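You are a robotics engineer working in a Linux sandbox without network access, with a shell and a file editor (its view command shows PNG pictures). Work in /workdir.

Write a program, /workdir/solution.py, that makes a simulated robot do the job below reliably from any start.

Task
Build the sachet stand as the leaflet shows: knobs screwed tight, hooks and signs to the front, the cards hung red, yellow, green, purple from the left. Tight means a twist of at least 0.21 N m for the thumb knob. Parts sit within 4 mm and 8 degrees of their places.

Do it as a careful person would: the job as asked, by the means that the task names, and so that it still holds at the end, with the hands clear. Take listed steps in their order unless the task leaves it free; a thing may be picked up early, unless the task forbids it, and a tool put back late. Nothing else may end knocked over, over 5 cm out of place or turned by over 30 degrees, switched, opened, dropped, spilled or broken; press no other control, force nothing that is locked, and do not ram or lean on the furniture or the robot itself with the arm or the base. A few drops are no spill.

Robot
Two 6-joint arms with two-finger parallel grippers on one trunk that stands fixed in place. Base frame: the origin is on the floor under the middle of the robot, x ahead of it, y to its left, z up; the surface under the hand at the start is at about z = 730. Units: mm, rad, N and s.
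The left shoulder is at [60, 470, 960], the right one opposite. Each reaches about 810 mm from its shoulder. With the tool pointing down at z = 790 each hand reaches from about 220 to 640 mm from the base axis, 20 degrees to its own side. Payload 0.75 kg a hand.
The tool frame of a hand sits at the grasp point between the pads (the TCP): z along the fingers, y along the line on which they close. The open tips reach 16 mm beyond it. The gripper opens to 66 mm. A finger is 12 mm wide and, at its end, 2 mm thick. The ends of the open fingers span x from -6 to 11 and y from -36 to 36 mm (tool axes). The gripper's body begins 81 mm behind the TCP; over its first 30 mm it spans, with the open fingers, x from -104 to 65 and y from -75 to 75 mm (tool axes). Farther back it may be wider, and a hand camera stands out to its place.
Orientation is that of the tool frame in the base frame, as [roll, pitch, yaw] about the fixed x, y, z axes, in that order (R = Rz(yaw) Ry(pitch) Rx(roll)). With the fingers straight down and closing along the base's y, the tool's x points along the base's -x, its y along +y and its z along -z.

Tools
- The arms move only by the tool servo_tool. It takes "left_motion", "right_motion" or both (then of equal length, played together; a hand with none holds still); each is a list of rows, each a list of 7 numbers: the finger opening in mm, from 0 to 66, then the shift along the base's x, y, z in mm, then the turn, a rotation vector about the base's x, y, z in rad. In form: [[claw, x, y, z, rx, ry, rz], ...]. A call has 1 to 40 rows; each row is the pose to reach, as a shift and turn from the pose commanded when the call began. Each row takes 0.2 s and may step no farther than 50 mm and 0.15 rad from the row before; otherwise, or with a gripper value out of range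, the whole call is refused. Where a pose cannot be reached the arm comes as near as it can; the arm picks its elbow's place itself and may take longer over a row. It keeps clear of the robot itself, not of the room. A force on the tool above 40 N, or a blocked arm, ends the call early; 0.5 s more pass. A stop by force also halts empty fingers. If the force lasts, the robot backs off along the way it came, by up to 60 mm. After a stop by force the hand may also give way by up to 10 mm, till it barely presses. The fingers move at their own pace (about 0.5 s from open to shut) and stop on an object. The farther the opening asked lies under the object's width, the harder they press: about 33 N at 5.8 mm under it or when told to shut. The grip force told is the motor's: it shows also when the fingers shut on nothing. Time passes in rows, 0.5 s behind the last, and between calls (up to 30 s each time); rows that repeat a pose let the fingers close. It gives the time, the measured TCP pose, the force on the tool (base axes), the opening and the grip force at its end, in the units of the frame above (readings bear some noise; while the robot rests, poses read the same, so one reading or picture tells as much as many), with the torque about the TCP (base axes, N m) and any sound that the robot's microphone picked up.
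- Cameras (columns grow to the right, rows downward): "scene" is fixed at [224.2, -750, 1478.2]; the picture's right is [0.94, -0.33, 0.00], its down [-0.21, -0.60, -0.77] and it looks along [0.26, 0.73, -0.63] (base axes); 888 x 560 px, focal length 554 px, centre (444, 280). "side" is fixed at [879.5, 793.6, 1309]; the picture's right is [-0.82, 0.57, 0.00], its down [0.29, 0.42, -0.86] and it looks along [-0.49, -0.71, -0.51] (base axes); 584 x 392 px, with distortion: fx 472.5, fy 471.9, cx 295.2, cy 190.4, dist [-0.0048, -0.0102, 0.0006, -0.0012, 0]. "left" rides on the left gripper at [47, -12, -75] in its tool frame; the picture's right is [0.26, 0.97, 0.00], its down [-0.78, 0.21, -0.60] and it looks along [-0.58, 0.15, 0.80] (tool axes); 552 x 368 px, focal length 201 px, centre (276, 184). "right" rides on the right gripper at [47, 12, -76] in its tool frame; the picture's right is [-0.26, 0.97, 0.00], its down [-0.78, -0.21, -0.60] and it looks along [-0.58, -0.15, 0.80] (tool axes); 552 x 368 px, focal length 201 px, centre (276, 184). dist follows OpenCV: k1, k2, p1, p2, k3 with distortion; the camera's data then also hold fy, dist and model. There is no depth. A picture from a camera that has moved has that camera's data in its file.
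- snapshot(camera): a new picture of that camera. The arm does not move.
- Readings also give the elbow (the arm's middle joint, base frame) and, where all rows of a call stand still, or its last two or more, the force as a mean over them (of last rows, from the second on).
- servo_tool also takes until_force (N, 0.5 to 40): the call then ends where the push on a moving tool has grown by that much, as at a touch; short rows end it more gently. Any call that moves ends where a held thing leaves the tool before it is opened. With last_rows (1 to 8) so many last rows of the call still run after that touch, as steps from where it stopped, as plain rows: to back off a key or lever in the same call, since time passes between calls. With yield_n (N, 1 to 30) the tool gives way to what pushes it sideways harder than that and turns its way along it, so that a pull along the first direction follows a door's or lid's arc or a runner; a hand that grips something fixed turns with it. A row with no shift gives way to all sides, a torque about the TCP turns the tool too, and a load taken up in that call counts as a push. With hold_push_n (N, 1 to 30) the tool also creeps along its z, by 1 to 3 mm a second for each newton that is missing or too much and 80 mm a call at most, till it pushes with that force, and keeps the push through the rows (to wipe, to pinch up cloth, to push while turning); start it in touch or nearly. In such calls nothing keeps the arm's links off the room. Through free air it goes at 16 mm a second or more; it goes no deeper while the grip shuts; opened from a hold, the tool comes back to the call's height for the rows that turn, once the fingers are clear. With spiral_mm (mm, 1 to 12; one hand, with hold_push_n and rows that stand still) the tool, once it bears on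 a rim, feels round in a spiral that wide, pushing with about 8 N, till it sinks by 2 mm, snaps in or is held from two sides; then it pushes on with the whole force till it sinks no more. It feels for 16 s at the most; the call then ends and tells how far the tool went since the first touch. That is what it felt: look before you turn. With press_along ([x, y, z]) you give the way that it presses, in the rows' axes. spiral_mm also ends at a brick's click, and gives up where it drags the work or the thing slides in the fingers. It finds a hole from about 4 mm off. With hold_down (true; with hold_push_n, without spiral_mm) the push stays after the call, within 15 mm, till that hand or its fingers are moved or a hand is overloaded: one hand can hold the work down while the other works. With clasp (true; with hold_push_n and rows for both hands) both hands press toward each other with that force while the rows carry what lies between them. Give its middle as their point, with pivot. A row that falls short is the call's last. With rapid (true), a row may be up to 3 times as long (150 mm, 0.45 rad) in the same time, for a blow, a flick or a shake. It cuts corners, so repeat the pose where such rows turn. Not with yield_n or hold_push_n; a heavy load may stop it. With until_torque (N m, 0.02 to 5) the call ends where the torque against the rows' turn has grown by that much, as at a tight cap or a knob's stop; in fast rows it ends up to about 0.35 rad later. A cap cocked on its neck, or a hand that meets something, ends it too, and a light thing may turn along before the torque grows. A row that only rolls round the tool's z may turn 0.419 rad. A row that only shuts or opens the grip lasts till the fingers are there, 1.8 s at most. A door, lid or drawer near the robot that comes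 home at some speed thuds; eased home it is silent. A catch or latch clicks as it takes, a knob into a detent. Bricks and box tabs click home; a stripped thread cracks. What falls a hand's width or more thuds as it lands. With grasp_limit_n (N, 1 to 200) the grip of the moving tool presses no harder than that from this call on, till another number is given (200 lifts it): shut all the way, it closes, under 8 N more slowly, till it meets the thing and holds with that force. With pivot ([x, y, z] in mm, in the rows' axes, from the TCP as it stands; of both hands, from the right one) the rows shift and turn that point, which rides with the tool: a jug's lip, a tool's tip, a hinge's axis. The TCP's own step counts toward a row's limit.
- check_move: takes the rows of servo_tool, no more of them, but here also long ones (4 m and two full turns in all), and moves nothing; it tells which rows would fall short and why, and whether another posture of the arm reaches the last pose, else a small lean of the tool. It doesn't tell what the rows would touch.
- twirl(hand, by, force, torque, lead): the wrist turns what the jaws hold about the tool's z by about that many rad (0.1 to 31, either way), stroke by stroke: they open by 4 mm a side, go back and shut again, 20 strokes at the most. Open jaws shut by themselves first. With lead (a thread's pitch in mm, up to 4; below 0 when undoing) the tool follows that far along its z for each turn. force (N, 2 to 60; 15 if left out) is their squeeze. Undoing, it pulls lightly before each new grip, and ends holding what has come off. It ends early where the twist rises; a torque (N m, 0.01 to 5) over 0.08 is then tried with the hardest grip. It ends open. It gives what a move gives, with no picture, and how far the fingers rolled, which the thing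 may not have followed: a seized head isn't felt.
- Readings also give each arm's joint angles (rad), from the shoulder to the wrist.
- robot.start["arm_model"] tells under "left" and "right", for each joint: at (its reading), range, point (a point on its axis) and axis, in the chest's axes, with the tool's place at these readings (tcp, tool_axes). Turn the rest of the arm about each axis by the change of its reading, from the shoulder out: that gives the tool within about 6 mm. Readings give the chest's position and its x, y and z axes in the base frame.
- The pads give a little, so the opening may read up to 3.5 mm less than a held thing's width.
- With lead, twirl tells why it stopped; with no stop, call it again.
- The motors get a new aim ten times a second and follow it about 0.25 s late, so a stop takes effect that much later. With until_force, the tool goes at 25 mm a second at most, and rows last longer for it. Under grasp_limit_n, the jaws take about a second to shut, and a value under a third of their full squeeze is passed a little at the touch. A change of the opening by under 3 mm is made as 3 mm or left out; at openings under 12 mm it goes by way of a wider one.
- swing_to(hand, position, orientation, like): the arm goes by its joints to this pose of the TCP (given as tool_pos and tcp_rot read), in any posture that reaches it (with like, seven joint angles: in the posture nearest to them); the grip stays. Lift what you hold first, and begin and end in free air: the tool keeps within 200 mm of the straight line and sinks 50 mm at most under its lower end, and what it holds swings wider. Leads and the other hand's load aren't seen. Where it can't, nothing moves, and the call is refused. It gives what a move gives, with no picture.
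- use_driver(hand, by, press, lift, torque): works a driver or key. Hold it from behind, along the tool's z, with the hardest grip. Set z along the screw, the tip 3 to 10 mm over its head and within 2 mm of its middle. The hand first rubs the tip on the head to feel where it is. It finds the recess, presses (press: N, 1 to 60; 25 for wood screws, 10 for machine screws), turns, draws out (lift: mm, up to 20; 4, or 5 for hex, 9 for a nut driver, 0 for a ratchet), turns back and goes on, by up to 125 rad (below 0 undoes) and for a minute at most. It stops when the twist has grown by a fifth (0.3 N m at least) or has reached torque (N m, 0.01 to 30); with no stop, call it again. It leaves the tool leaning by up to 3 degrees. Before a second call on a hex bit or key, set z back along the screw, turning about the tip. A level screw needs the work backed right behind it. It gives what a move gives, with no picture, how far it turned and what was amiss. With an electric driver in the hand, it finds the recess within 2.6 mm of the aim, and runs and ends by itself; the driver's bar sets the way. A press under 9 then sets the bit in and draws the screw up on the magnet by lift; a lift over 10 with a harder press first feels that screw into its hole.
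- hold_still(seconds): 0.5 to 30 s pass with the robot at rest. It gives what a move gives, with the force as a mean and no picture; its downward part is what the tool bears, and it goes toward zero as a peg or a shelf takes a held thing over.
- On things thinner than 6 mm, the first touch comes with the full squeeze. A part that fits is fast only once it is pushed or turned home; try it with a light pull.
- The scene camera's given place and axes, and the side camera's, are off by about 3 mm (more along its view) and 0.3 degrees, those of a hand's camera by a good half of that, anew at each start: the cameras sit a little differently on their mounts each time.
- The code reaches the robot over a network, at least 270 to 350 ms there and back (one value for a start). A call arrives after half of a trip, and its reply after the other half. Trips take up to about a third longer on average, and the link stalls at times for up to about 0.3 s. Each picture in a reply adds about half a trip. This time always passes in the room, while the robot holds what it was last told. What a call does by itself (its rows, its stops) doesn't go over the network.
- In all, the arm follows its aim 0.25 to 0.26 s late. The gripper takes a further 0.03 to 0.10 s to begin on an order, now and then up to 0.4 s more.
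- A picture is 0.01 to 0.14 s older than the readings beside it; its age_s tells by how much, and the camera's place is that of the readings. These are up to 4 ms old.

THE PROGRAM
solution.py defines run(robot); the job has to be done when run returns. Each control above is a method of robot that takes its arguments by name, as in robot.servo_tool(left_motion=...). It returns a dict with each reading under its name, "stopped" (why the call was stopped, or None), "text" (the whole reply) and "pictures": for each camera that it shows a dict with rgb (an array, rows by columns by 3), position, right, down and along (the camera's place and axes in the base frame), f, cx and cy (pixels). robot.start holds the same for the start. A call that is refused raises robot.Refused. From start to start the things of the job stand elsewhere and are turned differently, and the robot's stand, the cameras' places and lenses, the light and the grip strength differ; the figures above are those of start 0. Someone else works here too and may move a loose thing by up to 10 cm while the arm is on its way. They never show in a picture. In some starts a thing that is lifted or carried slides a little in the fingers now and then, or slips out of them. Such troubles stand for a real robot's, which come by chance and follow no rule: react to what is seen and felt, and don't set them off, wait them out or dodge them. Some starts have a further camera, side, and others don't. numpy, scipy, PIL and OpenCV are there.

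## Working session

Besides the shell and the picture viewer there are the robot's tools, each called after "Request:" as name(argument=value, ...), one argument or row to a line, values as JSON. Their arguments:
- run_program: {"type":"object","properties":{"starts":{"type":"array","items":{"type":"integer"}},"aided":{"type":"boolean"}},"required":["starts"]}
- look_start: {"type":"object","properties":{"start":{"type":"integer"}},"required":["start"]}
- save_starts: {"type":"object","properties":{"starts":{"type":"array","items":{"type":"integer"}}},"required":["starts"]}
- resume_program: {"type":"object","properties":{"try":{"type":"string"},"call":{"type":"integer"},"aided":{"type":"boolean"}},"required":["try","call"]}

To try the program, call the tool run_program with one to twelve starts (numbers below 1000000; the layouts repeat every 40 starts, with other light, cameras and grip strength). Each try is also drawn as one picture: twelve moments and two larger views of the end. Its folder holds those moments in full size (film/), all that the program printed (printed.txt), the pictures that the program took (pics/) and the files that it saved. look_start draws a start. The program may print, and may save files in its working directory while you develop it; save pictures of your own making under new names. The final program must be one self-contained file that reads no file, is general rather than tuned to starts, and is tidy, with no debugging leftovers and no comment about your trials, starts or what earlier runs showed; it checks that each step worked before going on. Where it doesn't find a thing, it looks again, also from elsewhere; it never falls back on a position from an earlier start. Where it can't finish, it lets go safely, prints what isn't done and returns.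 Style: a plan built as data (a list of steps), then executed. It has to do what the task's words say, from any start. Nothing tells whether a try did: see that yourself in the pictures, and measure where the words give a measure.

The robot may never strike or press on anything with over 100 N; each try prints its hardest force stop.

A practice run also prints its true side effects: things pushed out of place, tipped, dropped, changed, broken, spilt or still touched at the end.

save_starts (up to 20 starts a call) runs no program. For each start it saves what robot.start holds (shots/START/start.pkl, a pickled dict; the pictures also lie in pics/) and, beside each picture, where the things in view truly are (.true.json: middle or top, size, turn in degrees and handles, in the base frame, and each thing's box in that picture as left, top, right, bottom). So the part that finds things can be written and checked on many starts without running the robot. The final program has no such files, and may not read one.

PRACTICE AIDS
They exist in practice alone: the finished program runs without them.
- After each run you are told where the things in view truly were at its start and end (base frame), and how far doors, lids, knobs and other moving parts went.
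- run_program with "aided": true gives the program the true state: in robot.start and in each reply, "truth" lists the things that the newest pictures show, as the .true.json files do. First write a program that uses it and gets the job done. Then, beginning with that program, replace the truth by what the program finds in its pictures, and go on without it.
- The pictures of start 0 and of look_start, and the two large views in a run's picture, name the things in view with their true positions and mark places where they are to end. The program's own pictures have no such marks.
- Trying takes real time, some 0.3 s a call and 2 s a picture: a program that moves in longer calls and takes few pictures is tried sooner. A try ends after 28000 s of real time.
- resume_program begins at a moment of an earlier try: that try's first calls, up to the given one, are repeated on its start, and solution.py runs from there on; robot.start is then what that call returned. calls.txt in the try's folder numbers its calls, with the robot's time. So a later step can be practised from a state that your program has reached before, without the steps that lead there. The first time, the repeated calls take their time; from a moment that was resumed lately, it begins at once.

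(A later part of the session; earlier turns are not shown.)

```bash
cd /workdir; cat src/i_find.py src/j_hands.py
```

```text
# ---------------------------------------------------------------- finding things

GAZE = unit([0, -0.33, 1])
VIEWS = [f"view {i}" for i in range(4)]


@dataclass
class Rest:
    """One way for a thing to lie: its turn, the height of its middle over the table, and the doubt about both."""
    attitude: np.ndarray
    height: float
    lift: float = 0.1
    tilts: tuple = (0.05, 0.05)
    yaws: tuple = (-180, 180)


LEVEL = np.eye(3)
RESTS = {
    "foot": [Rest(LEVEL, 25)],
    "left tray": [Rest(LEVEL, 21.5, yaws=(-125, -55))],
    "right tray": [Rest(LEVEL, 19, yaws=(-125, -55))],
    "bar": [Rest(LEVEL, 18, 5, (13, 2.5))],
    "knob": [Rest(LEVEL, 16, 0.3, (0.5, 0.5), (0, 45))],
    "post": [Rest(Rx(np.pi / 2), 14, 4, (2, 3))],
    "plate": [], "header": [], "card": [],
    "hook": [Rest(Rx(rad(12)), 17, 3, (6, 2)), Rest(Ry(rad(95)), 17, 5, (6, 8)), Rest(Ry(rad(-95)), 17, 5, (6, 8))]}


@dataclass(eq=False)
class Guess:
    """A pose on a parent, and its doubt in the axes of another pose; the picture is the one that it was found in."""
    parent: str
    base: np.ndarray
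    doubt: np.ndarray
    about: np.ndarray = field(default_factory=pose)
    picture: Picture = None


def kind_of(name):
    return next((word for word in name.split() if word in RESTS), name)


def middle_of(name):
    points = corners(SHAPES[name].boxes).reshape(-1, 3)
    return (points.min(0) + points.max(0)) / 2


def discrepancy(name, A, B):
    """How far apart two poses put a thing; a knob looks the same turned, and so does a post."""
    probes = corners(SHAPES[name].boxes[:1])[0] if kind_of(name) != "hook" else WIRE
    probes = probes * (Z if kind_of(name) in ("knob", "post") else 1)
    return norm(apply(A, probes) - apply(B, probes), axis=1).max()


def sweep(picture, eye, name, rest, centre, reach):
    """Scores a thing's colours and edges against a picture at every place and yaw of a patch of table; gives the best."""
    shape, middle, back = SHAPES[name], middle_of(name), inv(eye)
    size = norm(corners(shape.boxes)[..., :2] - middle[:2], axis=2).max()
    step = float(np.clip(size / 25 + 1.2, 2.5, 9))
    grid = np.stack(np.meshgrid(*(np.arange(-r, r + 1, step) for r in np.broadcast_to(reach, 2)), [0]), -1).reshape(-1, 3)
    shifts, centre = (grid @ back[:3, :3].T).astype(np.float32), np.r_[centre[:2], TABLE + rest.height]
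    scale = max(0.6 * step * picture.f / norm(centre - eye[:3, 3]), 1.3)
    kinds, paints = np.unique(shape.samples[:, 12].astype(int)), np.unique(shape.spots[:, 6].astype(int))
    nearness = np.exp(-0.5 * (np.arange(256) / 4 / scale) ** 2) - 0.35
    layers = [(100 * nearness).astype(np.int8)[picture.edge_distance(MATERIALS[m], b)] for m in kinds for b in range(DIRECTIONS)]
    layers += [(100 * cv2.dilate(picture.material(MATERIALS[m]), None) - 60).astype(np.int8) for m in paints]
    layers = np.pad(np.stack(layers) * (picture.blocked == 0), ((0, 0), (1, 1), (1, 1)))
    (width, height), random, found = picture.size + 2, np.random.default_rng(0), []

    def read(points, alive, layer_at):
        points = points.astype(np.float32) + shifts[alive, None]
        u, v = (points[..., k] / np.maximum(points[..., 2], 10) for k in (0, 1))
        column = np.clip(u * picture.f + picture.centre[0] + 1.5, 0, width - 1).astype(np.int32)
        row = np.clip(v * picture.f + picture.centre[1] + 1.5, 0, height - 1).astype(np.int32)
        return layers.ravel()[(layer_at(u, v) * height + row) * width + column] / 100

    for yaw in np.arange(*rad(rest.yaws), 1.4 * step / size):
        R = Rz(yaw) @ rest.attitude
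        T = pose(centre - R @ middle, R)
        C, alive, scores = back @ T, np.arange(len(grid)), np.zeros(len(grid))
        spots, s = shape.turned_to(inv(C)[:3, 3]), facing(picture, name, shape, C)
        if len(spots):
            scores += 0.6 * read(apply(C, spots[:, :3]), alive, lambda u, v: len(kinds) * DIRECTIONS + np.searchsorted(paints, spots[:, 6])).mean(1)
            alive = np.flatnonzero(scores > min(scores.max() - 0.2, np.percentile(scores, 97)))
        s = s.only(~hidden(inv(C)[:3, 3], s.points, shape.solids))
        s = s.only(random.permutation(len(s.points))[:130])
        weights = s.weights * np.where(s.outline, 1, 0.4)
        for some in (slice(20), slice(20, None)):
            t = (s.tangents[some] @ C[:3, :3].T * s.sides[some, None]).astype(np.float32).T
            first = np.searchsorted(kinds, s.materials[some]) * DIRECTIONS
            bins = lambda u, v: (np.arctan2(u * t[2] - t[0], t[1] - v * t[2]) * DIRECTIONS / 2 / np.pi + DIRECTIONS + 0.5).astype(np.int32)
            scores[alive] += read(apply(C, s.points[some]), alive, lambda u, v: first + bins(u, v) % DIRECTIONS) @ weights[some] / weights.sum()
            alive = alive[np.argsort(-scores[alive])[:len(alive) // 6 + 60]]
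        found += [(scores[i], shifted(T, grid[i])) for i in alive[:40]]
    return found, step, size


class Finding(Cell):
    def park(self, hand):
        """Takes a hand out of the other's way."""
        T = leaning((260, -400 * SIDE[hand], 1060))
        if norm(self.arms[hand].true_pose()[:3, 3] - T[:3, 3]) > 60:
            self.travel(hand, T)

    def strain(self, hand, T, gap, obstacles):
        """How ill a tool pose suits an arm; infinite where the arm cannot take it. The fingertips may come close."""
        arm = self.arms[hand]
        q = arm.solve(T)
        if joint_room(q) < 0.04:
            return np.inf
        room = separation(arm.boxes(q, gap), obstacles)
        room[:2 * len(FINGER)] += np.tile([4, 2, 0, 0, 0], 2)
        if room.min() < 3:
            return np.inf
        cramped = 40 * max(0.3 - joint_room(q), 0) + 25 * max(0.95 - q[2], 0) + 10 * max(0.45 - q[4], 0)
        return cramped + 0.6 * max(14 - room[len(FINGER) * 2:].min(), 0) + 0.4 * max(8 - room.min(), 0)

    def vantage(self, point, distance, used=(), hands=HANDS, wish=-Z):
        """Takes a hand's camera to where it sees a point from a direction not yet used; gives the hand and that direction."""
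        options = []
        for hand in hands:
            arm, mount = self.arms[hand], self.estimate.frames[hand].base
            ray = mount[:3, :3] @ GAZE
            for tilt, toward in [(0, 0), *((t, a) for t in (18, 35, 50) for a in range(0, 360, 45))]:
                way = Rz(rad(toward)) @ Ry(-rad(tilt)) @ -Z
                for roll in rad(np.arange(0, 360, 30)):
                    R = turn(roll * way) @ Rotation.align_vectors([way], [ray])[0].as_matrix()
                    T = pose(point - distance * way - R @ mount[:3, 3], R)
                    q = arm.solve(T)
                    repeat = sum(max(40 - angle_between(way, other), 0) for other in used)
                    if joint_room(q) > 0.1:
                        options.append((0.3 * angle_between(way, wish) + repeat + 3 * np.abs(q - arm.q).max(), hand, T, way))
        obstacles = {hand: self.obstacles(hand, [OTHER[hand]]) for hand in hands}
        best = np.inf, None, None, None
        for cost, hand, T, way in sorted(options, key=lambda option: option[0]):
            arm = self.arms[hand]
            if cost < best[0] and self.clearance(hand, [arm.solve(T)], obstacles[hand])[0] > 35:
                best = min(best, (cost + self.strain(hand, T, arm.gap, obstacles[hand]), hand, T, way), key=lambda option: option[0])
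        _, hand, T, way = best
        if hand is None:
            raise Trouble("no camera gets a view there")
        self.park(OTHER[hand])
        self.travel(hand, T)
        return hand, way

    def keep(self, picture):
        """Holds on to a picture for later searches; a hand's picture gets a frame of its own, where its camera was."""
        if picture.name in HANDS:
            names = [view.name for view in self.views if view.name not in self.grey]
            name = next((n for n in VIEWS if n not in names), None) or names[0]
            self.estimate.put(name, picture.name, np.eye(4), np.zeros(6))
            self.estimate.attach(name, None)
            picture.name = name
        self.views = [view for view in self.views if view.name != picture.name] + [picture]
        self.look(picture.name, self.things(), picture)

    def guesses(self, picture, name, centre, reach):
        """The likeliest few poses of a thing that differ from each other and leave room for the other things."""
        others = np.concatenate([TRUNK, *(placed(self.pose(n), SHAPES[n].boxes) for n in self.things() if n != name)])
        middle, found, out = middle_of(name), [], []
        for rest in RESTS[kind_of(name)]:
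            poses, step, size = sweep(picture, self.pose(picture.name), name, rest, centre, reach)
            doubt, about = np.r_[0.6 * step, 0.6 * step, rest.lift, rad(rest.tilts), step / size], pose(middle, rest.attitude.T)
            found += [(score, Guess(None, T, doubt, about, picture), 3 * step, step + rest.lift) for score, T in poses]
        for score, guess, apart, overlap in sorted(found, key=lambda f: -f[0])[:400]:
            if len(out) < 4 and score > 0.05 and all(discrepancy(name, guess.base, other.base) > apart for other in out):
                if separation(placed(guess.base, SHAPES[name].boxes), others).min() > -2 - overlap:
                    out.append(guess)
        return out

    def evidence(self, picture, name, fit):
        """How well a picture bears a thing out by its edges and colours: above zero for it, below against it."""
        colours = self.estimate.likeness(picture, name, fit.step)
        weight = min(len(colours), 8)
        share = (12 * fit.support[name] + weight * colours.sum() / max(len(colours), 1)) / (12 + weight)
        return (share - 0.6) * np.sqrt(fit.counts[name])

    def judge(self, name, guess):
        """Takes a guess for true and fits it to the kept pictures; gives what each of them says to it."""
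        estimate, verdicts = self.estimate, []
        estimate.put(name, guess.parent, guess.base, np.zeros(6), SHAPES[name])
        estimate.loosen(name, guess.doubt, guess.about)
        if guess.picture in self.views:
            estimate.ride(name, guess.picture.name)
        for picture in sorted(self.views[::-1], key=lambda view: view is not guess.picture):
            fit = estimate.fit(picture, [name])
            verdicts.append(self.evidence(picture, name, fit) * (0.6 if picture.name in self.grey else 1))
            if verdicts[-1] > 0:
                estimate.accept(fit)
            elif sum(verdicts) < -1:
                break
        return np.array(verdicts)

    def decide(self, name, guesses, enough):
        """Keeps the guess that two pictures bear out better than any rival. Gives the best guess's pose, and if it was kept."""
        estimate, trials = self.estimate, []
        estimate.put(name, None, np.eye(4), np.zeros(6), SHAPES[name])
        estimate.frames[name].shown = False
        before = estimate.save()
        for guess in list(guesses):
            verdicts = self.judge(name, guess)
            trials.append((verdicts.sum() + 1.5 * bool(guess.parent), (verdicts > 0.3).sum(), self.pose(name), estimate.save()))
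            estimate.restore(before)
            if verdicts.sum() < -1:
                guesses.remove(guess)
        merit, witnesses, T, after = max(trials, key=lambda trial: trial[0], default=(0, 0, None, None))
        rivals = [m for m, _, U, _ in trials if 9 < discrepancy(name, T, U)
                  and separation(placed(T, SHAPES[name].boxes), placed(U, SHAPES[name].boxes)).min() < 0]
        kept = merit > enough and witnesses > (enough > 2) and merit - max(rivals, default=0) > enough / 4
        if kept:
            estimate.restore(after)
        return (T if merit > 1 else None), kept

    def locate(self, name, centre, reach, seats=()):
        """Finds a thing in one of some seats or anywhere in a patch of table, looking from elsewhere as long as in doubt."""
        guesses, searched, used = list(seats), [], []
        size = np.ptp(corners(SHAPES[name].boxes).reshape(-1, 3), axis=0).max()
        for attempt in range(6):
            best, kept = self.decide(name, guesses, 3.5) if attempt == 0 and seats else (None, False)
            if not kept:
                for view in self.views[::-1]:
                    if view not in searched and (size > 250 or view.name not in self.grey) and len(guesses) < 10:
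                        guesses += self.guesses(view, name, centre, reach)
                        searched.append(view)
                best, kept = self.decide(name, guesses, 3.5 if attempt < 4 else 2)
            if kept:
                return
            aim = np.r_[centre[:2] + 0.5 * np.multiply(reach, ring(0, 0, attempt > 0, 3)[attempt % 3]), TABLE]
            aim = aim if best is None else apply(best, middle_of(name))
            hand, way = self.vantage(aim, 240 + 0.5 * size if best is not None else 400, used, self.free_hands())
            used.append(way)
            self.keep(self.snap(hand))
        raise Trouble(f"the {name} is not to be seen")

    def free_hands(self):
        return [hand for hand in HANDS if not self.arms[hand].held]


# ---------------------------------------------------------------- the first look round

POST_RACK = [Guess("left tray", pose((x, 0, 8)), spread(0.4, 0.5, 0.1, 1)) for x in (-35, 35)]
HOOK_RACK = [Guess("left tray", pose((-30 + 48 * i, -155, 22), Rx(rad(3))), spread(0.4, 1.5, 0.4, 2)) for i in range(4)]
CARD_RACK = [Guess("right tray", pose((x, 125, 8)), spread(0.5, 1, 0.1, 1)) for x in (-96, -32, 32, 96)]
SIGN_RACKS = {name: [Guess("right tray", pose((0, y, 8)), spread(0.4, 1, 0.1, 0.4))] for name, y in (("plate", -90), ("header", 0))}
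TABLE_TOP = boxes_from([((150, 1200), (-1500, 1500), (TABLE - 60, TABLE))])
UNSEEN = boxes_from([((230, 1200), (-1500, 1500), (TABLE, 965)), ((560, 1200), (-1500, 1500), (TABLE, 1040))])
BASES = {"right tray": ((450, -380), (170, 230)), "left tray": ((450, 280), (170, 230)), "foot": ((450, -50), (210, 260))}


class Survey(Finding):
    def spot_on(self, name, x, y):
        return apply(self.pose(name), (x, y, 8))

    def view(self, point, distance, used=(), hands=HANDS, wish=-Z):
        hand, way = self.vantage(point, distance, used, hands, wish)
        self.keep(self.snap(hand))
        return way

    def survey(self):
        """Finds the trays and the foot, then the parts, then the table's edge."""
        self.fixed, self.views = np.concatenate([TABLE_TOP, UNSEEN]), []
        for camera, data in self.robot.start["pictures"].items():
            if camera not in HANDS:
                self.keep(self.picture(camera, data))
        for name, (centre, reach) in BASES.items():
            self.decide(name, [g for view in self.views for g in self.guesses(view, name, np.array(centre), reach)], 1.5)
        for hand, arm in self.arms.items():
            self.slide(hand, shifted(arm.true_pose(), (1065 - arm.true_pose()[2, 3]) * Z), 30)
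        for (name, (centre, reach)), hands in zip(BASES.items(), (["right"], ["left"], HANDS)):
            known = name in self.things()
            self.view(apply(self.pose(name), middle_of(name)) if known else np.r_[centre, TABLE], 420, (), hands)
            self.locate(name, np.array(centre), reach, [Guess(None, self.pose(name), spread(12, 0.05, 0.1, 2))] if known else [])
        self.find_edge()
        self.survey_right_tray()
        self.survey_left_tray()

    def find_edge(self):
        """Finds where the table ends before the trays, and keeps the arms from the leaflet and the rest of the table."""
        trays = np.array([corners(placed(self.pose(n), SHAPES[n].boxes[:1]))[0] for n in ("left tray", "right tray")])
        front, back, middle = trays[..., 0].min(), trays[..., 0].max(), trays[..., 1].mean()
        guesses = [Guess(None, pose((front - d, middle, TABLE)), [9, 0, 0.3, 0, 0, 0.01]) for d in (20, 45, 70)]
        before, trials = self.estimate.save(), []
        for guess in guesses:
            trials.append((self.judge("edge", guess).sum(), self.pose("edge")[0, 3]))
            self.estimate.restore(before)
        merit, edge = max(trials)
        self.edge = min(edge, front - 10) if merit > 2 else front - 15
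        self.fixed = np.concatenate([TABLE_TOP, boxes_from([
            ((back + 40, 1200), (middle - 280, middle + 280), (TABLE, 1020)), ((back + 170, 1200), (-1500, 1500), (TABLE, 1500)),
            ((edge, 1200), (-1500, trays[..., 1].min() - 70), (TABLE, 930)), ((edge, 1200), (trays[..., 1].max() + 260, 1500), (TABLE, 1100))])])

    def survey_right_tray(self):
        centre = self.spot_on("right tray", 0, 20)
        self.view(self.spot_on("right tray", 0, 90) + 60 * Z, 300, (), ["right"], X - Z)
        for name, seats in SIGN_RACKS.items():
            self.locate(name, centre, 200, seats)
        for colour in COLOURS:
            self.locate(colour + " card", centre, 200, CARD_RACK)

    def survey_left_tray(self):
        way = self.view(self.spot_on("left tray", 30, -130), 300, (), ["left"])
        self.view(self.spot_on("left tray", -30, -130), 320, [way], ["left"])
        for i, seat in enumerate(POST_RACK, 1):
            self.locate(f"post {i}", self.spot_on("left tray", 0, -60), 200, [seat])
        loose = [i for i, seat in enumerate(HOOK_RACK, 1) if not self.decide(f"hook {i}", [seat], 3.5)[1]]
        for i in (1, 2):
            self.locate(f"knob {i}", self.spot_on("left tray", 90, -30), 120)
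        self.locate("bar", self.spot_on("left tray", -70, -110), (190, 120))
        for i in loose:
            self.locate(f"hook {i}", apply(self.pose("left tray") @ HOOK_RACK[i - 1].base, middle_of("hook 1")), 120, [HOOK_RACK[i - 1]])


# ---------------------------------------------------------------- taking hold and letting go

PAD = np.array([2.5, 0, 5.0])


def grip_at(point, closing, approach):
    """The tool's pose in a thing's frame, with the middle of the pads at that point."""
    y, z = unit(closing), unit(approach)
    R = np.c_[np.cross(y, z), y, z]
    return pose(point - R @ PAD, R)


def backed(T, distance):
    return T @ pose((0, 0, -distance))


class Hands(Survey):
    def near(self, name, radius=260):
        """The things around one thing, itself first."""
        middle = self.pose(name)[:3, 3]
        return [name] + [n for n in self.things() if n != name and norm(self.pose(n)[:2, 3] - middle[:2]) < radius]

    def reach_for(self, hand, name, grip, opening, back=40):
        """Brings the open fingers round a thing."""
        arm = self.arms[hand]
        arm.opening = opening
        self.travel(hand, backed(self.pose(name) @ grip, back + 15))
        self.look(hand, self.near(name))
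        self.slide(hand, backed(self.pose(name) @ grip, back - 15))
        self.look(hand, self.near(name))
        self.settle(hand, backed(self.pose(name) @ grip, back - 15), tolerance(2, 5, 2, axis=arm.true_pose()[:3, 2]), PAD, 2)
        self.slide(hand, self.pose(name) @ grip, 8)
        self.settle(hand, self.pose(name) @ grip, tolerance(1.3, 1.5, 2, axis=arm.true_pose()[:3, 2]), PAD, 3)

    def take(self, hand, name, grip, opening, width):
        """Closes the fingers on a thing; from then on it rides with the tool, flat between the pads."""
        arm, estimate = self.arms[hand], self.estimate
        self.reach_for(hand, name, grip, opening)
        self.fingers(hand, 0)
        if not width - 3.6 < arm.gap < width + 2.5:
            raise Trouble(f"the fingers did not close on the {name}")
        estimate.attach(name, arm.tool)
        arm.held = name
        self.align_with_pads(hand, grip)

    def align_with_pads(self, hand, grip):
        arm, estimate = self.arms[hand], self.estimate
        name, pads = arm.held, pose(PAD)
        estimate.loosen(name, [0.5, 3, 0.5, rad(5), rad(1.2), rad(5)], grip @ pads)
        for _ in range(2):
            off = inv(pads) @ estimate.relative(name, arm.tool) @ grip @ pads
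            A = np.zeros((6, len(estimate.P)))
            A[:, estimate.frames[name].columns] = adjoint(inv(grip @ pads))
            estimate.observe(A[1::2], -np.r_[off[:3, 3], rotvec(off[:3, :3])][1::2], [0.25, rad(0.7), rad(0.7)])

    def tool_for(self, hand, T):
        """The tool's pose at which the held thing has this pose."""
        arm = self.arms[hand]
        return T @ inv(self.estimate.relative(arm.held, arm.tool))
```

```bash
cd /workdir; cat src/k_foot.py src/l_seat.py
```

```text
# ---------------------------------------------------------------- bringing the foot within reach

GYRATION, STRIDE, SOCKET_GRIP = 155.0, 25.0, 34.0
LEANS = np.array([[0, 0], [1, 0], [-1, 0], [0, 1], [0, -1]]) * np.sin(rad(22))
HOLDS = [(hand, np.array(socket, float), lean) for hand in HANDS for socket in SOCKETS for lean in LEANS]


def turned(vectors, yaw):
    c, s = np.cos(yaw), np.sin(yaw)
    return np.stack([c * vectors[..., 0] - s * vectors[..., 1], s * vectors[..., 0] + c * vectors[..., 1]], -1)


def dragged(states, sockets, shifts):
    """Where the foot (x, y, yaw) gets to when one of its sockets is pulled over the table like a pin."""
    lever = turned(sockets, states[:, 2])
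    swing = (lever[:, 0] * shifts[:, 1] - lever[:, 1] * shifts[:, 0]) / (GYRATION ** 2 + (lever ** 2).sum(1))
    return np.c_[states[:, :2] + lever + shifts - turned(lever, swing), wrap(states[:, 2] + swing)]


def room_on_table(states, outlines):
    """The distance from the foot to the nearest of some rectangles, each given by its four corners."""
    own = states[:, None, :2] + turned(rectangle(0, 0, 304, 124)[None], states[:, None, 2])
    room = np.full(len(states), np.inf)
    for outline in outlines:
        sides = np.broadcast_to(unit(np.diff(outline[:3], axis=0)), (len(states), 2, 2))
        axes = np.concatenate([sides, unit(np.diff(own[:, :3], axis=1))], 1).transpose(0, 2, 1)
        a, b = own @ axes, outline @ axes
        room = np.minimum(room, np.maximum(a.min(1) - b.max(1), b.min(1) - a.max(1)).max(1))
    return room


def drag_plan(start, held, toll, graspable, arrived):
    """The cheapest row of (hold, foot state) to a good place; changes of grip and tight spots cost extra."""
    sockets = np.array([HOLDS[h][1] for h in range(len(HOLDS))])
    strides = STRIDE * ring(0, 0, 1, 12)
    seen = np.zeros((len(HOLDS), 90, 90, 90), bool)
    waiting = {}

    def queue(cost, states, hold, parents):
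        waiting.setdefault(cost, []).append(np.c_[states, hold, parents])

    for hold in range(len(HOLDS)):
        queue(0 if hold == held else 8, start[None], [hold], [-1])
    reached, regripped = np.zeros((0, 5)), np.zeros(seen.shape[1:], bool)
    while waiting:
        cost = min(waiting)
        nodes = np.vstack(waiting.pop(cost))
        cells = np.floor(nodes[:, :3] / [15, 15, rad(4)]).astype(int) % 90
        keys, index = np.unique(np.ravel_multi_index((nodes[:, 3].astype(int), *cells.T), seen.shape), return_index=True)
        index = index[~seen.ravel()[keys]]
        index = index[graspable(nodes[index, :3], nodes[index, 3].astype(int))]
        tolls = toll(nodes[index, :3])
        index, tolls = index[tolls >= 0], tolls[tolls >= 0]
        nodes, cells, numbers = nodes[index], cells[index], len(reached) + np.arange(len(index))
        hold = nodes[:, 3].astype(int)
        seen[(hold, *cells.T)] = True
        reached = np.vstack([reached, nodes])
        misfit = arrived(nodes[:, :3])
        if len(nodes) and misfit.min() < 1:
            path, number = [], numbers[misfit.argmin()]
            while number >= 0:
                path.insert(0, (int(reached[number, 3]), reached[number, :3]))
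                number = int(reached[number, 4])
            return path
        for extra in set(tolls):
            each = np.repeat(np.flatnonzero(tolls == extra), len(strides))
            moved = dragged(nodes[each, :3], sockets[hold[each]], np.resize(strides, (len(each), 2)))
            queue(cost + 1 + extra, moved, hold[each], numbers[each])
        fresh = np.flatnonzero(~regripped[tuple(cells.T)])
        regripped[tuple(cells.T)] = True
        for other in range(len(HOLDS) if len(fresh) else 0):
            queue(cost + 8 + bool(HOLDS[other][2].any()), nodes[fresh, :3], np.full(len(fresh), other), numbers[fresh])
    return None


class FootWork(Hands):
    def foot_state(self):
        T = self.pose("foot")
        return np.array([T[0, 3], T[1, 3], yaw_of(T)])

    def outlines(self):
        """What the foot must not run into on the table."""
        lying = [n for n in self.things() if "tray" in n or n != "foot" and self.estimate.frames[n].parent is None]
        return [corners(placed(self.pose(n), SHAPES[n].boxes[:1]))[0, [0, 4, 6, 2], :2] for n in lying]

    def awkwardness(self, states):
        """How ill a place suits the stand: it should face the robot, near the table's edge, each stud in a hand's reach."""
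        studs = states[:, None, :2] + turned(np.array(SOCKETS, float)[None], states[:, None, 2])
        reach = np.min([norm(studs - shoulder(hand)[:2], axis=2) for hand in HANDS], 0).max(1)
        yaw = wrap(states[:, 2] + np.pi / 2)
        overhang = self.edge + 152 * np.abs(np.sin(yaw)) + 62 * np.cos(yaw) - states[:, 0]
        cost = (states[:, 0] - self.edge) + 0.4 * np.abs(states[:, 1]) + 2 * np.abs(deg(yaw)) + 4 * np.maximum(reach - 540, 0)
        return cost + 4 * np.maximum(overhang, 0) + 4 * np.maximum(6 - room_on_table(states, self.outlines()), 0)

    def least_awkwardness(self):
        x, y, yaw = np.meshgrid(self.edge + np.arange(64, 130, 6), np.arange(-300, 200, 5), rad(np.arange(-114, -65, 3)))
        return self.awkwardness(np.c_[x.ravel(), y.ravel(), yaw.ravel()]).min()

    def socket_grips(self, hold):
        _, socket, lean = HOLDS[hold]
        approach = np.r_[lean, -np.sqrt(1 - lean @ lean)]
        return [grip_at(np.r_[socket, SOCKET_GRIP], closing, approach) for closing in (X, -X, Y, -Y) if closing @ approach == 0]

    def plan_drag(self, enough, barred, held):
        start, outlines = self.foot_state(), self.outlines()
        least = min(-8.0, room_on_table(start[None], outlines)[0] - 0.5)
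        back = max(start[0] + 152 * abs(np.cos(start[2])) + 62 * abs(np.sin(start[2])) + 1, self.fixed[1, 0, 0] - self.fixed[1, 4, 0] - 10)
        tall = np.array([self.pose(n)[:2, 3] for n in self.things() if "card" in n or "post" in n])
        shoulders, sockets, leans = (np.array(v) for v in zip(*[(shoulder(h), s, lean) for h, s, lean in HOLDS]))

        def toll(states):
            depth, room = 152 * np.abs(np.cos(states[:, 2])) + 62 * np.abs(np.sin(states[:, 2])), room_on_table(states, outlines)
            inside = (states[:, 0] > np.minimum(self.edge + 40 + 0.2 * depth, start[0] - 1)) & (states[:, 0] + depth < back)
            return np.where(inside & (room > least), np.array([14, 5, 1, 0])[np.digitize(room, [-3, 3, 10])], -1)

        def graspable(states, hold):
            point, lean = states[:, :2] + turned(sockets[hold], states[:, 2]), turned(leans[hold], states[:, 2])
            clear = norm((point - 95 * lean)[:, None] - tall, axis=2).min(1, initial=999) > 95
            clear &= point[:, 0] > TRUNK_FRONT + 62 + 55 * norm(lean, axis=1) + 200 * np.maximum(lean[:, 0], 0)
            for bad, state in barred:
                clear &= (hold != bad) | (norm(states[:, :2] - state[:2], axis=1) + 150 * np.abs(wrap(states[:, 2] - state[2])) > 22)
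            return clear & (norm(point - 205 * lean - shoulders[hold, :2], axis=1) < 570)

        return drag_plan(start, held, toll, graspable, lambda states: self.awkwardness(states) / enough)

    def stroke(self, hand, grip, states):
        """Readings that carry a gripped socket through as many of these foot states as the arm can."""
        arm, obstacles, path = self.arms[hand], self.obstacles(hand, ["foot", OTHER[hand]]), []
        for x, y, yaw in states:
            q = arm.solve(flat(x, y, TABLE, yaw) @ grip)
            if joint_room(q) < 0.03 or path and np.abs(q - path[-1]).max() > 0.7 or self.clearance(hand, [q], obstacles, 46)[0] < 9:
                break
            path.append(q)
        return path

    def leave_socket(self, hand):
        self.rest(hand)
        self.fingers(hand, 52)
        self.slide(hand, backed(self.arms[hand].true_pose(), 45))

    def bring_foot(self):
        """Drags the heavy foot by its sockets to the station, a short way at a time."""
        enough, hold, grip, barred = self.least_awkwardness() + 22, None, None, []
        for attempt in range(60):
            plan = self.plan_drag(enough + attempt / 2, barred, hold)
            if plan is None:
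                raise Trouble("there is no way to bring the foot within reach")
            while len(plan) > 1 and plan[0][0] != plan[1][0]:
                plan.pop(0)
            states = [state for _, state in takewhile(lambda node: node[0] == plan[0][0], plan)]
            if hold is not None and (len(plan) == 1 or plan[0][0] != hold or len(self.stroke(HOLDS[hold][0], grip, states)) < 2):
                self.leave_socket(HOLDS[hold][0])
                self.look(HOLDS[hold][0], ["foot"])
                hold = None
            if len(plan) == 1:
                return
            hand, socket, _ = HOLDS[plan[0][0]]
            if hold is None:
                grip = max(self.socket_grips(plan[0][0]), key=lambda g: self.stroke_merit(hand, g, states))
                feasible = len(self.stroke(hand, grip, states))
                if feasible < min(3, len(states)):
                    barred.append((plan[0][0], states[feasible]))
                    continue
                self.park(OTHER[hand])
                self.reach_for(hand, "foot", grip, 52)
                self.fingers(hand, 0)
                hold = plan[0][0]
            if self.pull(hand, socket, grip, states[:min(6, len(self.stroke(hand, grip, states)))]) < 8:
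                barred.append((hold, states[1]))
        raise Trouble("the foot did not get within reach")

    def stroke_merit(self, hand, grip, states):
        path = self.stroke(hand, grip, states)
        return len(path) - 0.1 * max((abs(q[5]) for q in path), default=0)

    def pull(self, hand, socket, grip, states):
        """The foot holds the arm back, so the arm aims a little beyond; a stop by force only ends the stroke early."""
        arm, start = self.arms[hand], apply(self.arms[hand].true_pose(), PAD)
        poses = [flat(x, y, TABLE, yaw) @ grip for x, y, yaw in states]
        poses.append(shifted(poses[-1], 9 * unit(poses[-1][:3, 3] - poses[-2][:3, 3])))
        self.urge(hand, [arm.solve(between(a, b, share)) for a, b in zip(poses, poses[1:]) for share in (0.5, 1)])
        pad = apply(arm.true_pose(), PAD)
        yaw = states[np.argmin([norm(apply(T, PAD) - pad) for T in poses[:-1]])][2]
        self.estimate.put("foot", None, flat(*(pad[:2] - turned(socket, yaw)), TABLE, yaw), spread(0.5, 0.05, 0.1))
        self.estimate.loosen("foot", spread(5, 0, 0, 6), pose((*socket, 0)))
        self.look(hand, ["foot"])
        self.look("scene", ["foot"])
        return norm(pad - start)


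# ---------------------------------------------------------------- putting a held part into its seat

@dataclass
class Seat:
    """Where a part belongs on another, and how it finds its way in. Vectors are in the part's axes.

    The part comes down tilted so that its leading corner enters first, a little inside the hole. It is then rubbed
    toward that corner of the hole and from side to side until it drops in.
    """
    on: str
    place: np.ndarray
    depth: float
    corner: tuple = (0, 0, 0)
    tilt: tuple = (0, 0)
    inset: tuple = (0, 0)
    slide: tuple = (0, 0)
    rub: tuple = (3, 3)
    press: float = 4.0
    force: float = 7.0
    aim: float = 0.8
    dip: float = 1.5
    toll: float = 0.0

    def accepts(self, grip):
        return True

    def frame(self, estimate):
        return estimate.pose(self.on) @ self.place

    def approach(self, height, tilted=1.0, inset=1.0):
        """The part's pose against its seated one, with its leading corner at that height above the rim."""
        toward = np.sign(self.corner[:2])
        R = turn(tilted * rad([-self.tilt[1] * toward[1], self.tilt[0] * toward[0], 0]))
        return pose(np.r_[-inset * toward * self.inset, self.depth + height] + self.corner - R @ self.corner, R)


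class Seating(FootWork):
    def held_point(self, hand, point):
        arm = self.arms[hand]
        return apply(self.estimate.relative(arm.held, arm.tool), point)

    def offset(self, name, seat):
        """How far a part's leading corner is from its place, in the part's axes."""
        return apply(inv(seat.frame(self.estimate)) @ self.pose(name), seat.corner) - seat.corner

    def swayed(self, hand, q, point, shift):
        """Readings at which the wrist alone has moved a point of the tool sideways."""
        J = jacobian(hand, q, apply(forward(hand, q), point))[[0, 1, 5], 3:] * [[1], [1], [60]]
        return q + np.r_[0, 0, 0, np.linalg.solve(J.T @ J + 400 * np.eye(3), J.T @ np.r_[shift[:2], 0])]

    def feel_in(self, hand, seat, rounds=2.5):
        """Lands the part on the rim and rubs it about."""
        arm, frame, point = self.arms[hand], seat.frame(self.estimate), self.held_point(hand, seat.corner)
        axes, start = frame[:3, :2], self.offset(arm.held, seat)[2] - seat.depth
        drop = lambda height: arm.solve(self.tool_for(hand, frame @ seat.approach(height)))
        path = [arm.q + drop(height) - drop(start) for height in np.linspace(start, min(start - 2, -seat.dip), 4)[1:]]
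        landed = path[-1]
        path += [landed] * 2
        for share in np.linspace(0, 1, int(8 * rounds) + 1)[1:]:
            angle = 2 * np.pi * rounds * share
            shift = np.sign(seat.corner[:2]) * seat.slide * share + np.sqrt(share) * np.multiply(seat.rub, [np.cos(angle), np.sin(angle)])
            path.append(self.swayed(hand, landed, point, axes @ shift))
        path += [self.swayed(hand, landed, point, axes @ (np.sign(seat.corner[:2]) * seat.slide))] * 2
        force = np.r_[0, 0, 0, 0.4, np.linspace(0.8, 1.2, len(path) - 4)] * seat.press
        self.urge(hand, path, np.outer(force, arm.pressing(point, -Z)))

    def push_home(self, hand, seat, way, force, rock=1.5):
        """Brings the part upright over the middle of its seat, then pushes it down by that much, rocking a little."""
        arm = self.arms[hand]
        now, sunk, count = arm.true_pose(), self.sunk(hand, seat), int(way / 3) + 1
        upright = self.tool_for(hand, seat.frame(self.estimate) @ seat.approach(-sunk, 0, 0))
        path = [arm.solve(between(now, upright, share, PAD)) for share in (0.5, 1, 1)]
        path += [arm.solve(shifted(upright, -Z * way * (i + 1) / count)) for i in range(count)]
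        path += [self.swayed(hand, path[-1], PAD, shift) for shift in ring(0, 0, rock, 5)] + path[-1:]
        forces = np.r_[[0.5 * seat.press] * 3, np.linspace(seat.press, force, count), [force] * 6]
        self.urge(hand, path, np.outer(forces, arm.pressing(PAD, -Z)))

    def watch(self, hand, names, cameras=("scene", "side")):
        """Looks at a held part and its surroundings, with the hand's camera and with the fixed ones."""
        arm = self.arms[hand]
        self.estimate.loosen(arm.held, [0.6, 0.1, 0.6, rad(0.15), rad(1.2), rad(0.15)], inv(self.estimate.relative(arm.held, arm.tool)) @ pose(PAD))
        names = [arm.held, *(n for n in names if n != arm.held)]
        fit = self.look(hand, names)
        for camera in cameras:
            if camera in self.grey:
                self.look(camera, names)
        return fit

    def hover(self, hand, seat, height, marks=None, error=(0, 0)):
        """Holds the part just above the rim, as well aimed as the joints allow."""
        arm = self.arms[hand]
        for cameras in (("scene", "side"), (), ()):
            self.watch(hand, marks or self.near(seat.on, 160), cameras)
            goal = self.tool_for(hand, seat.frame(self.estimate) @ seat.approach(height) @ pose((*error, 0)))
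            point, within = self.held_point(hand, seat.corner), tolerance(seat.aim, 2.5, 0.9)
            if arm.fewest_joints(goal, point, within)[1] < 1.4:
                return
            self.settle(hand, goal, within, point, 3)

    def sunk(self, hand, seat):
        return seat.depth - self.offset(self.arms[hand].held, seat)[2]

    def lift(self, hand, snug, beyond=12.0):
        """Raises the held part; while it is still snug in a seat, in short pulls, so that it does not wedge."""
        arm = self.arms[hand]
        start, last, rock = arm.true_pose(), -9.0, 1.0
        for _ in range(int(snug / 12) + 8):
            risen = arm.true_pose()[2, 3] - start[2, 3]
            if risen > snug - 4:
                if risen < snug + beyond - 6:
                    self.slide(hand, shifted(start, max(snug + beyond, risen + 12) * Z), 8)
                return
            rock, last = (1.0 if risen > last + 3 else min(rock + 1.5, 6)), risen
            path = self.line(hand, shifted(start, (risen + (14 if rock == 1 else 8)) * Z), 4)
            path += path[-1:] * 4 * (rock > 1)
            path = [self.swayed(hand, q, PAD, shift) for q, shift in zip(path, ring(0, 0, rock, len(path)))] + path[-1:]
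            self.urge(hand, path, arm.pressing(PAD, (0.5 + rock) * Z))
        self.rest(hand)
        raise Trouble(f"the {arm.held} is stuck")

    def press_in(self, hand, seat):
        """Pushes a part that has found its seat all the way home; tells whether it got there."""
        slow = 0
        while slow < (3 if self.sunk(hand, seat) > 5 else 1) and self.sunk(hand, seat) > 0.5:
            before = self.sunk(hand, seat)
            way = np.clip(seat.depth - before, 1, 4 if slow else 5 if before < 4 else 8 if before < 20 else 14)
            self.push_home(hand, seat, way, seat.force, 1.5 + 1.5 * slow)
            if self.sunk(hand, seat) > seat.depth - 2.5:
                return True
            slow = slow + 1 if self.sunk(hand, seat) < before + 2.5 else 0
        return False

    def insert(self, hand, seat):
        """Puts the held part into its seat, or lifts it out and tries again."""
        self.travel(hand, self.tool_for(hand, seat.frame(self.estimate) @ seat.approach(20)))
        for attempt in range(6):
            self.hover(hand, seat, 5)
            self.feel_in(hand, seat)
            if self.press_in(hand, seat):
                self.rest(hand)
                self.watch(hand, self.near(seat.on, 160), ())
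                if self.sunk(hand, seat) > max(seat.depth - 4, 0.6 * seat.depth):
                    return
            self.lift(hand, self.sunk(hand, seat))
        raise Trouble(f"the {self.arms[hand].held} does not go in")

    def let_go(self, hand, on, opening, back=35):
        arm = self.arms[hand]
        self.fingers(hand, opening)
        self.estimate.attach(arm.held, on)
        self.estimate.loosen(arm.held, spread(1, 1.5))
        arm.held = None
        self.slide(hand, backed(arm.true_pose(), back), 9)
```

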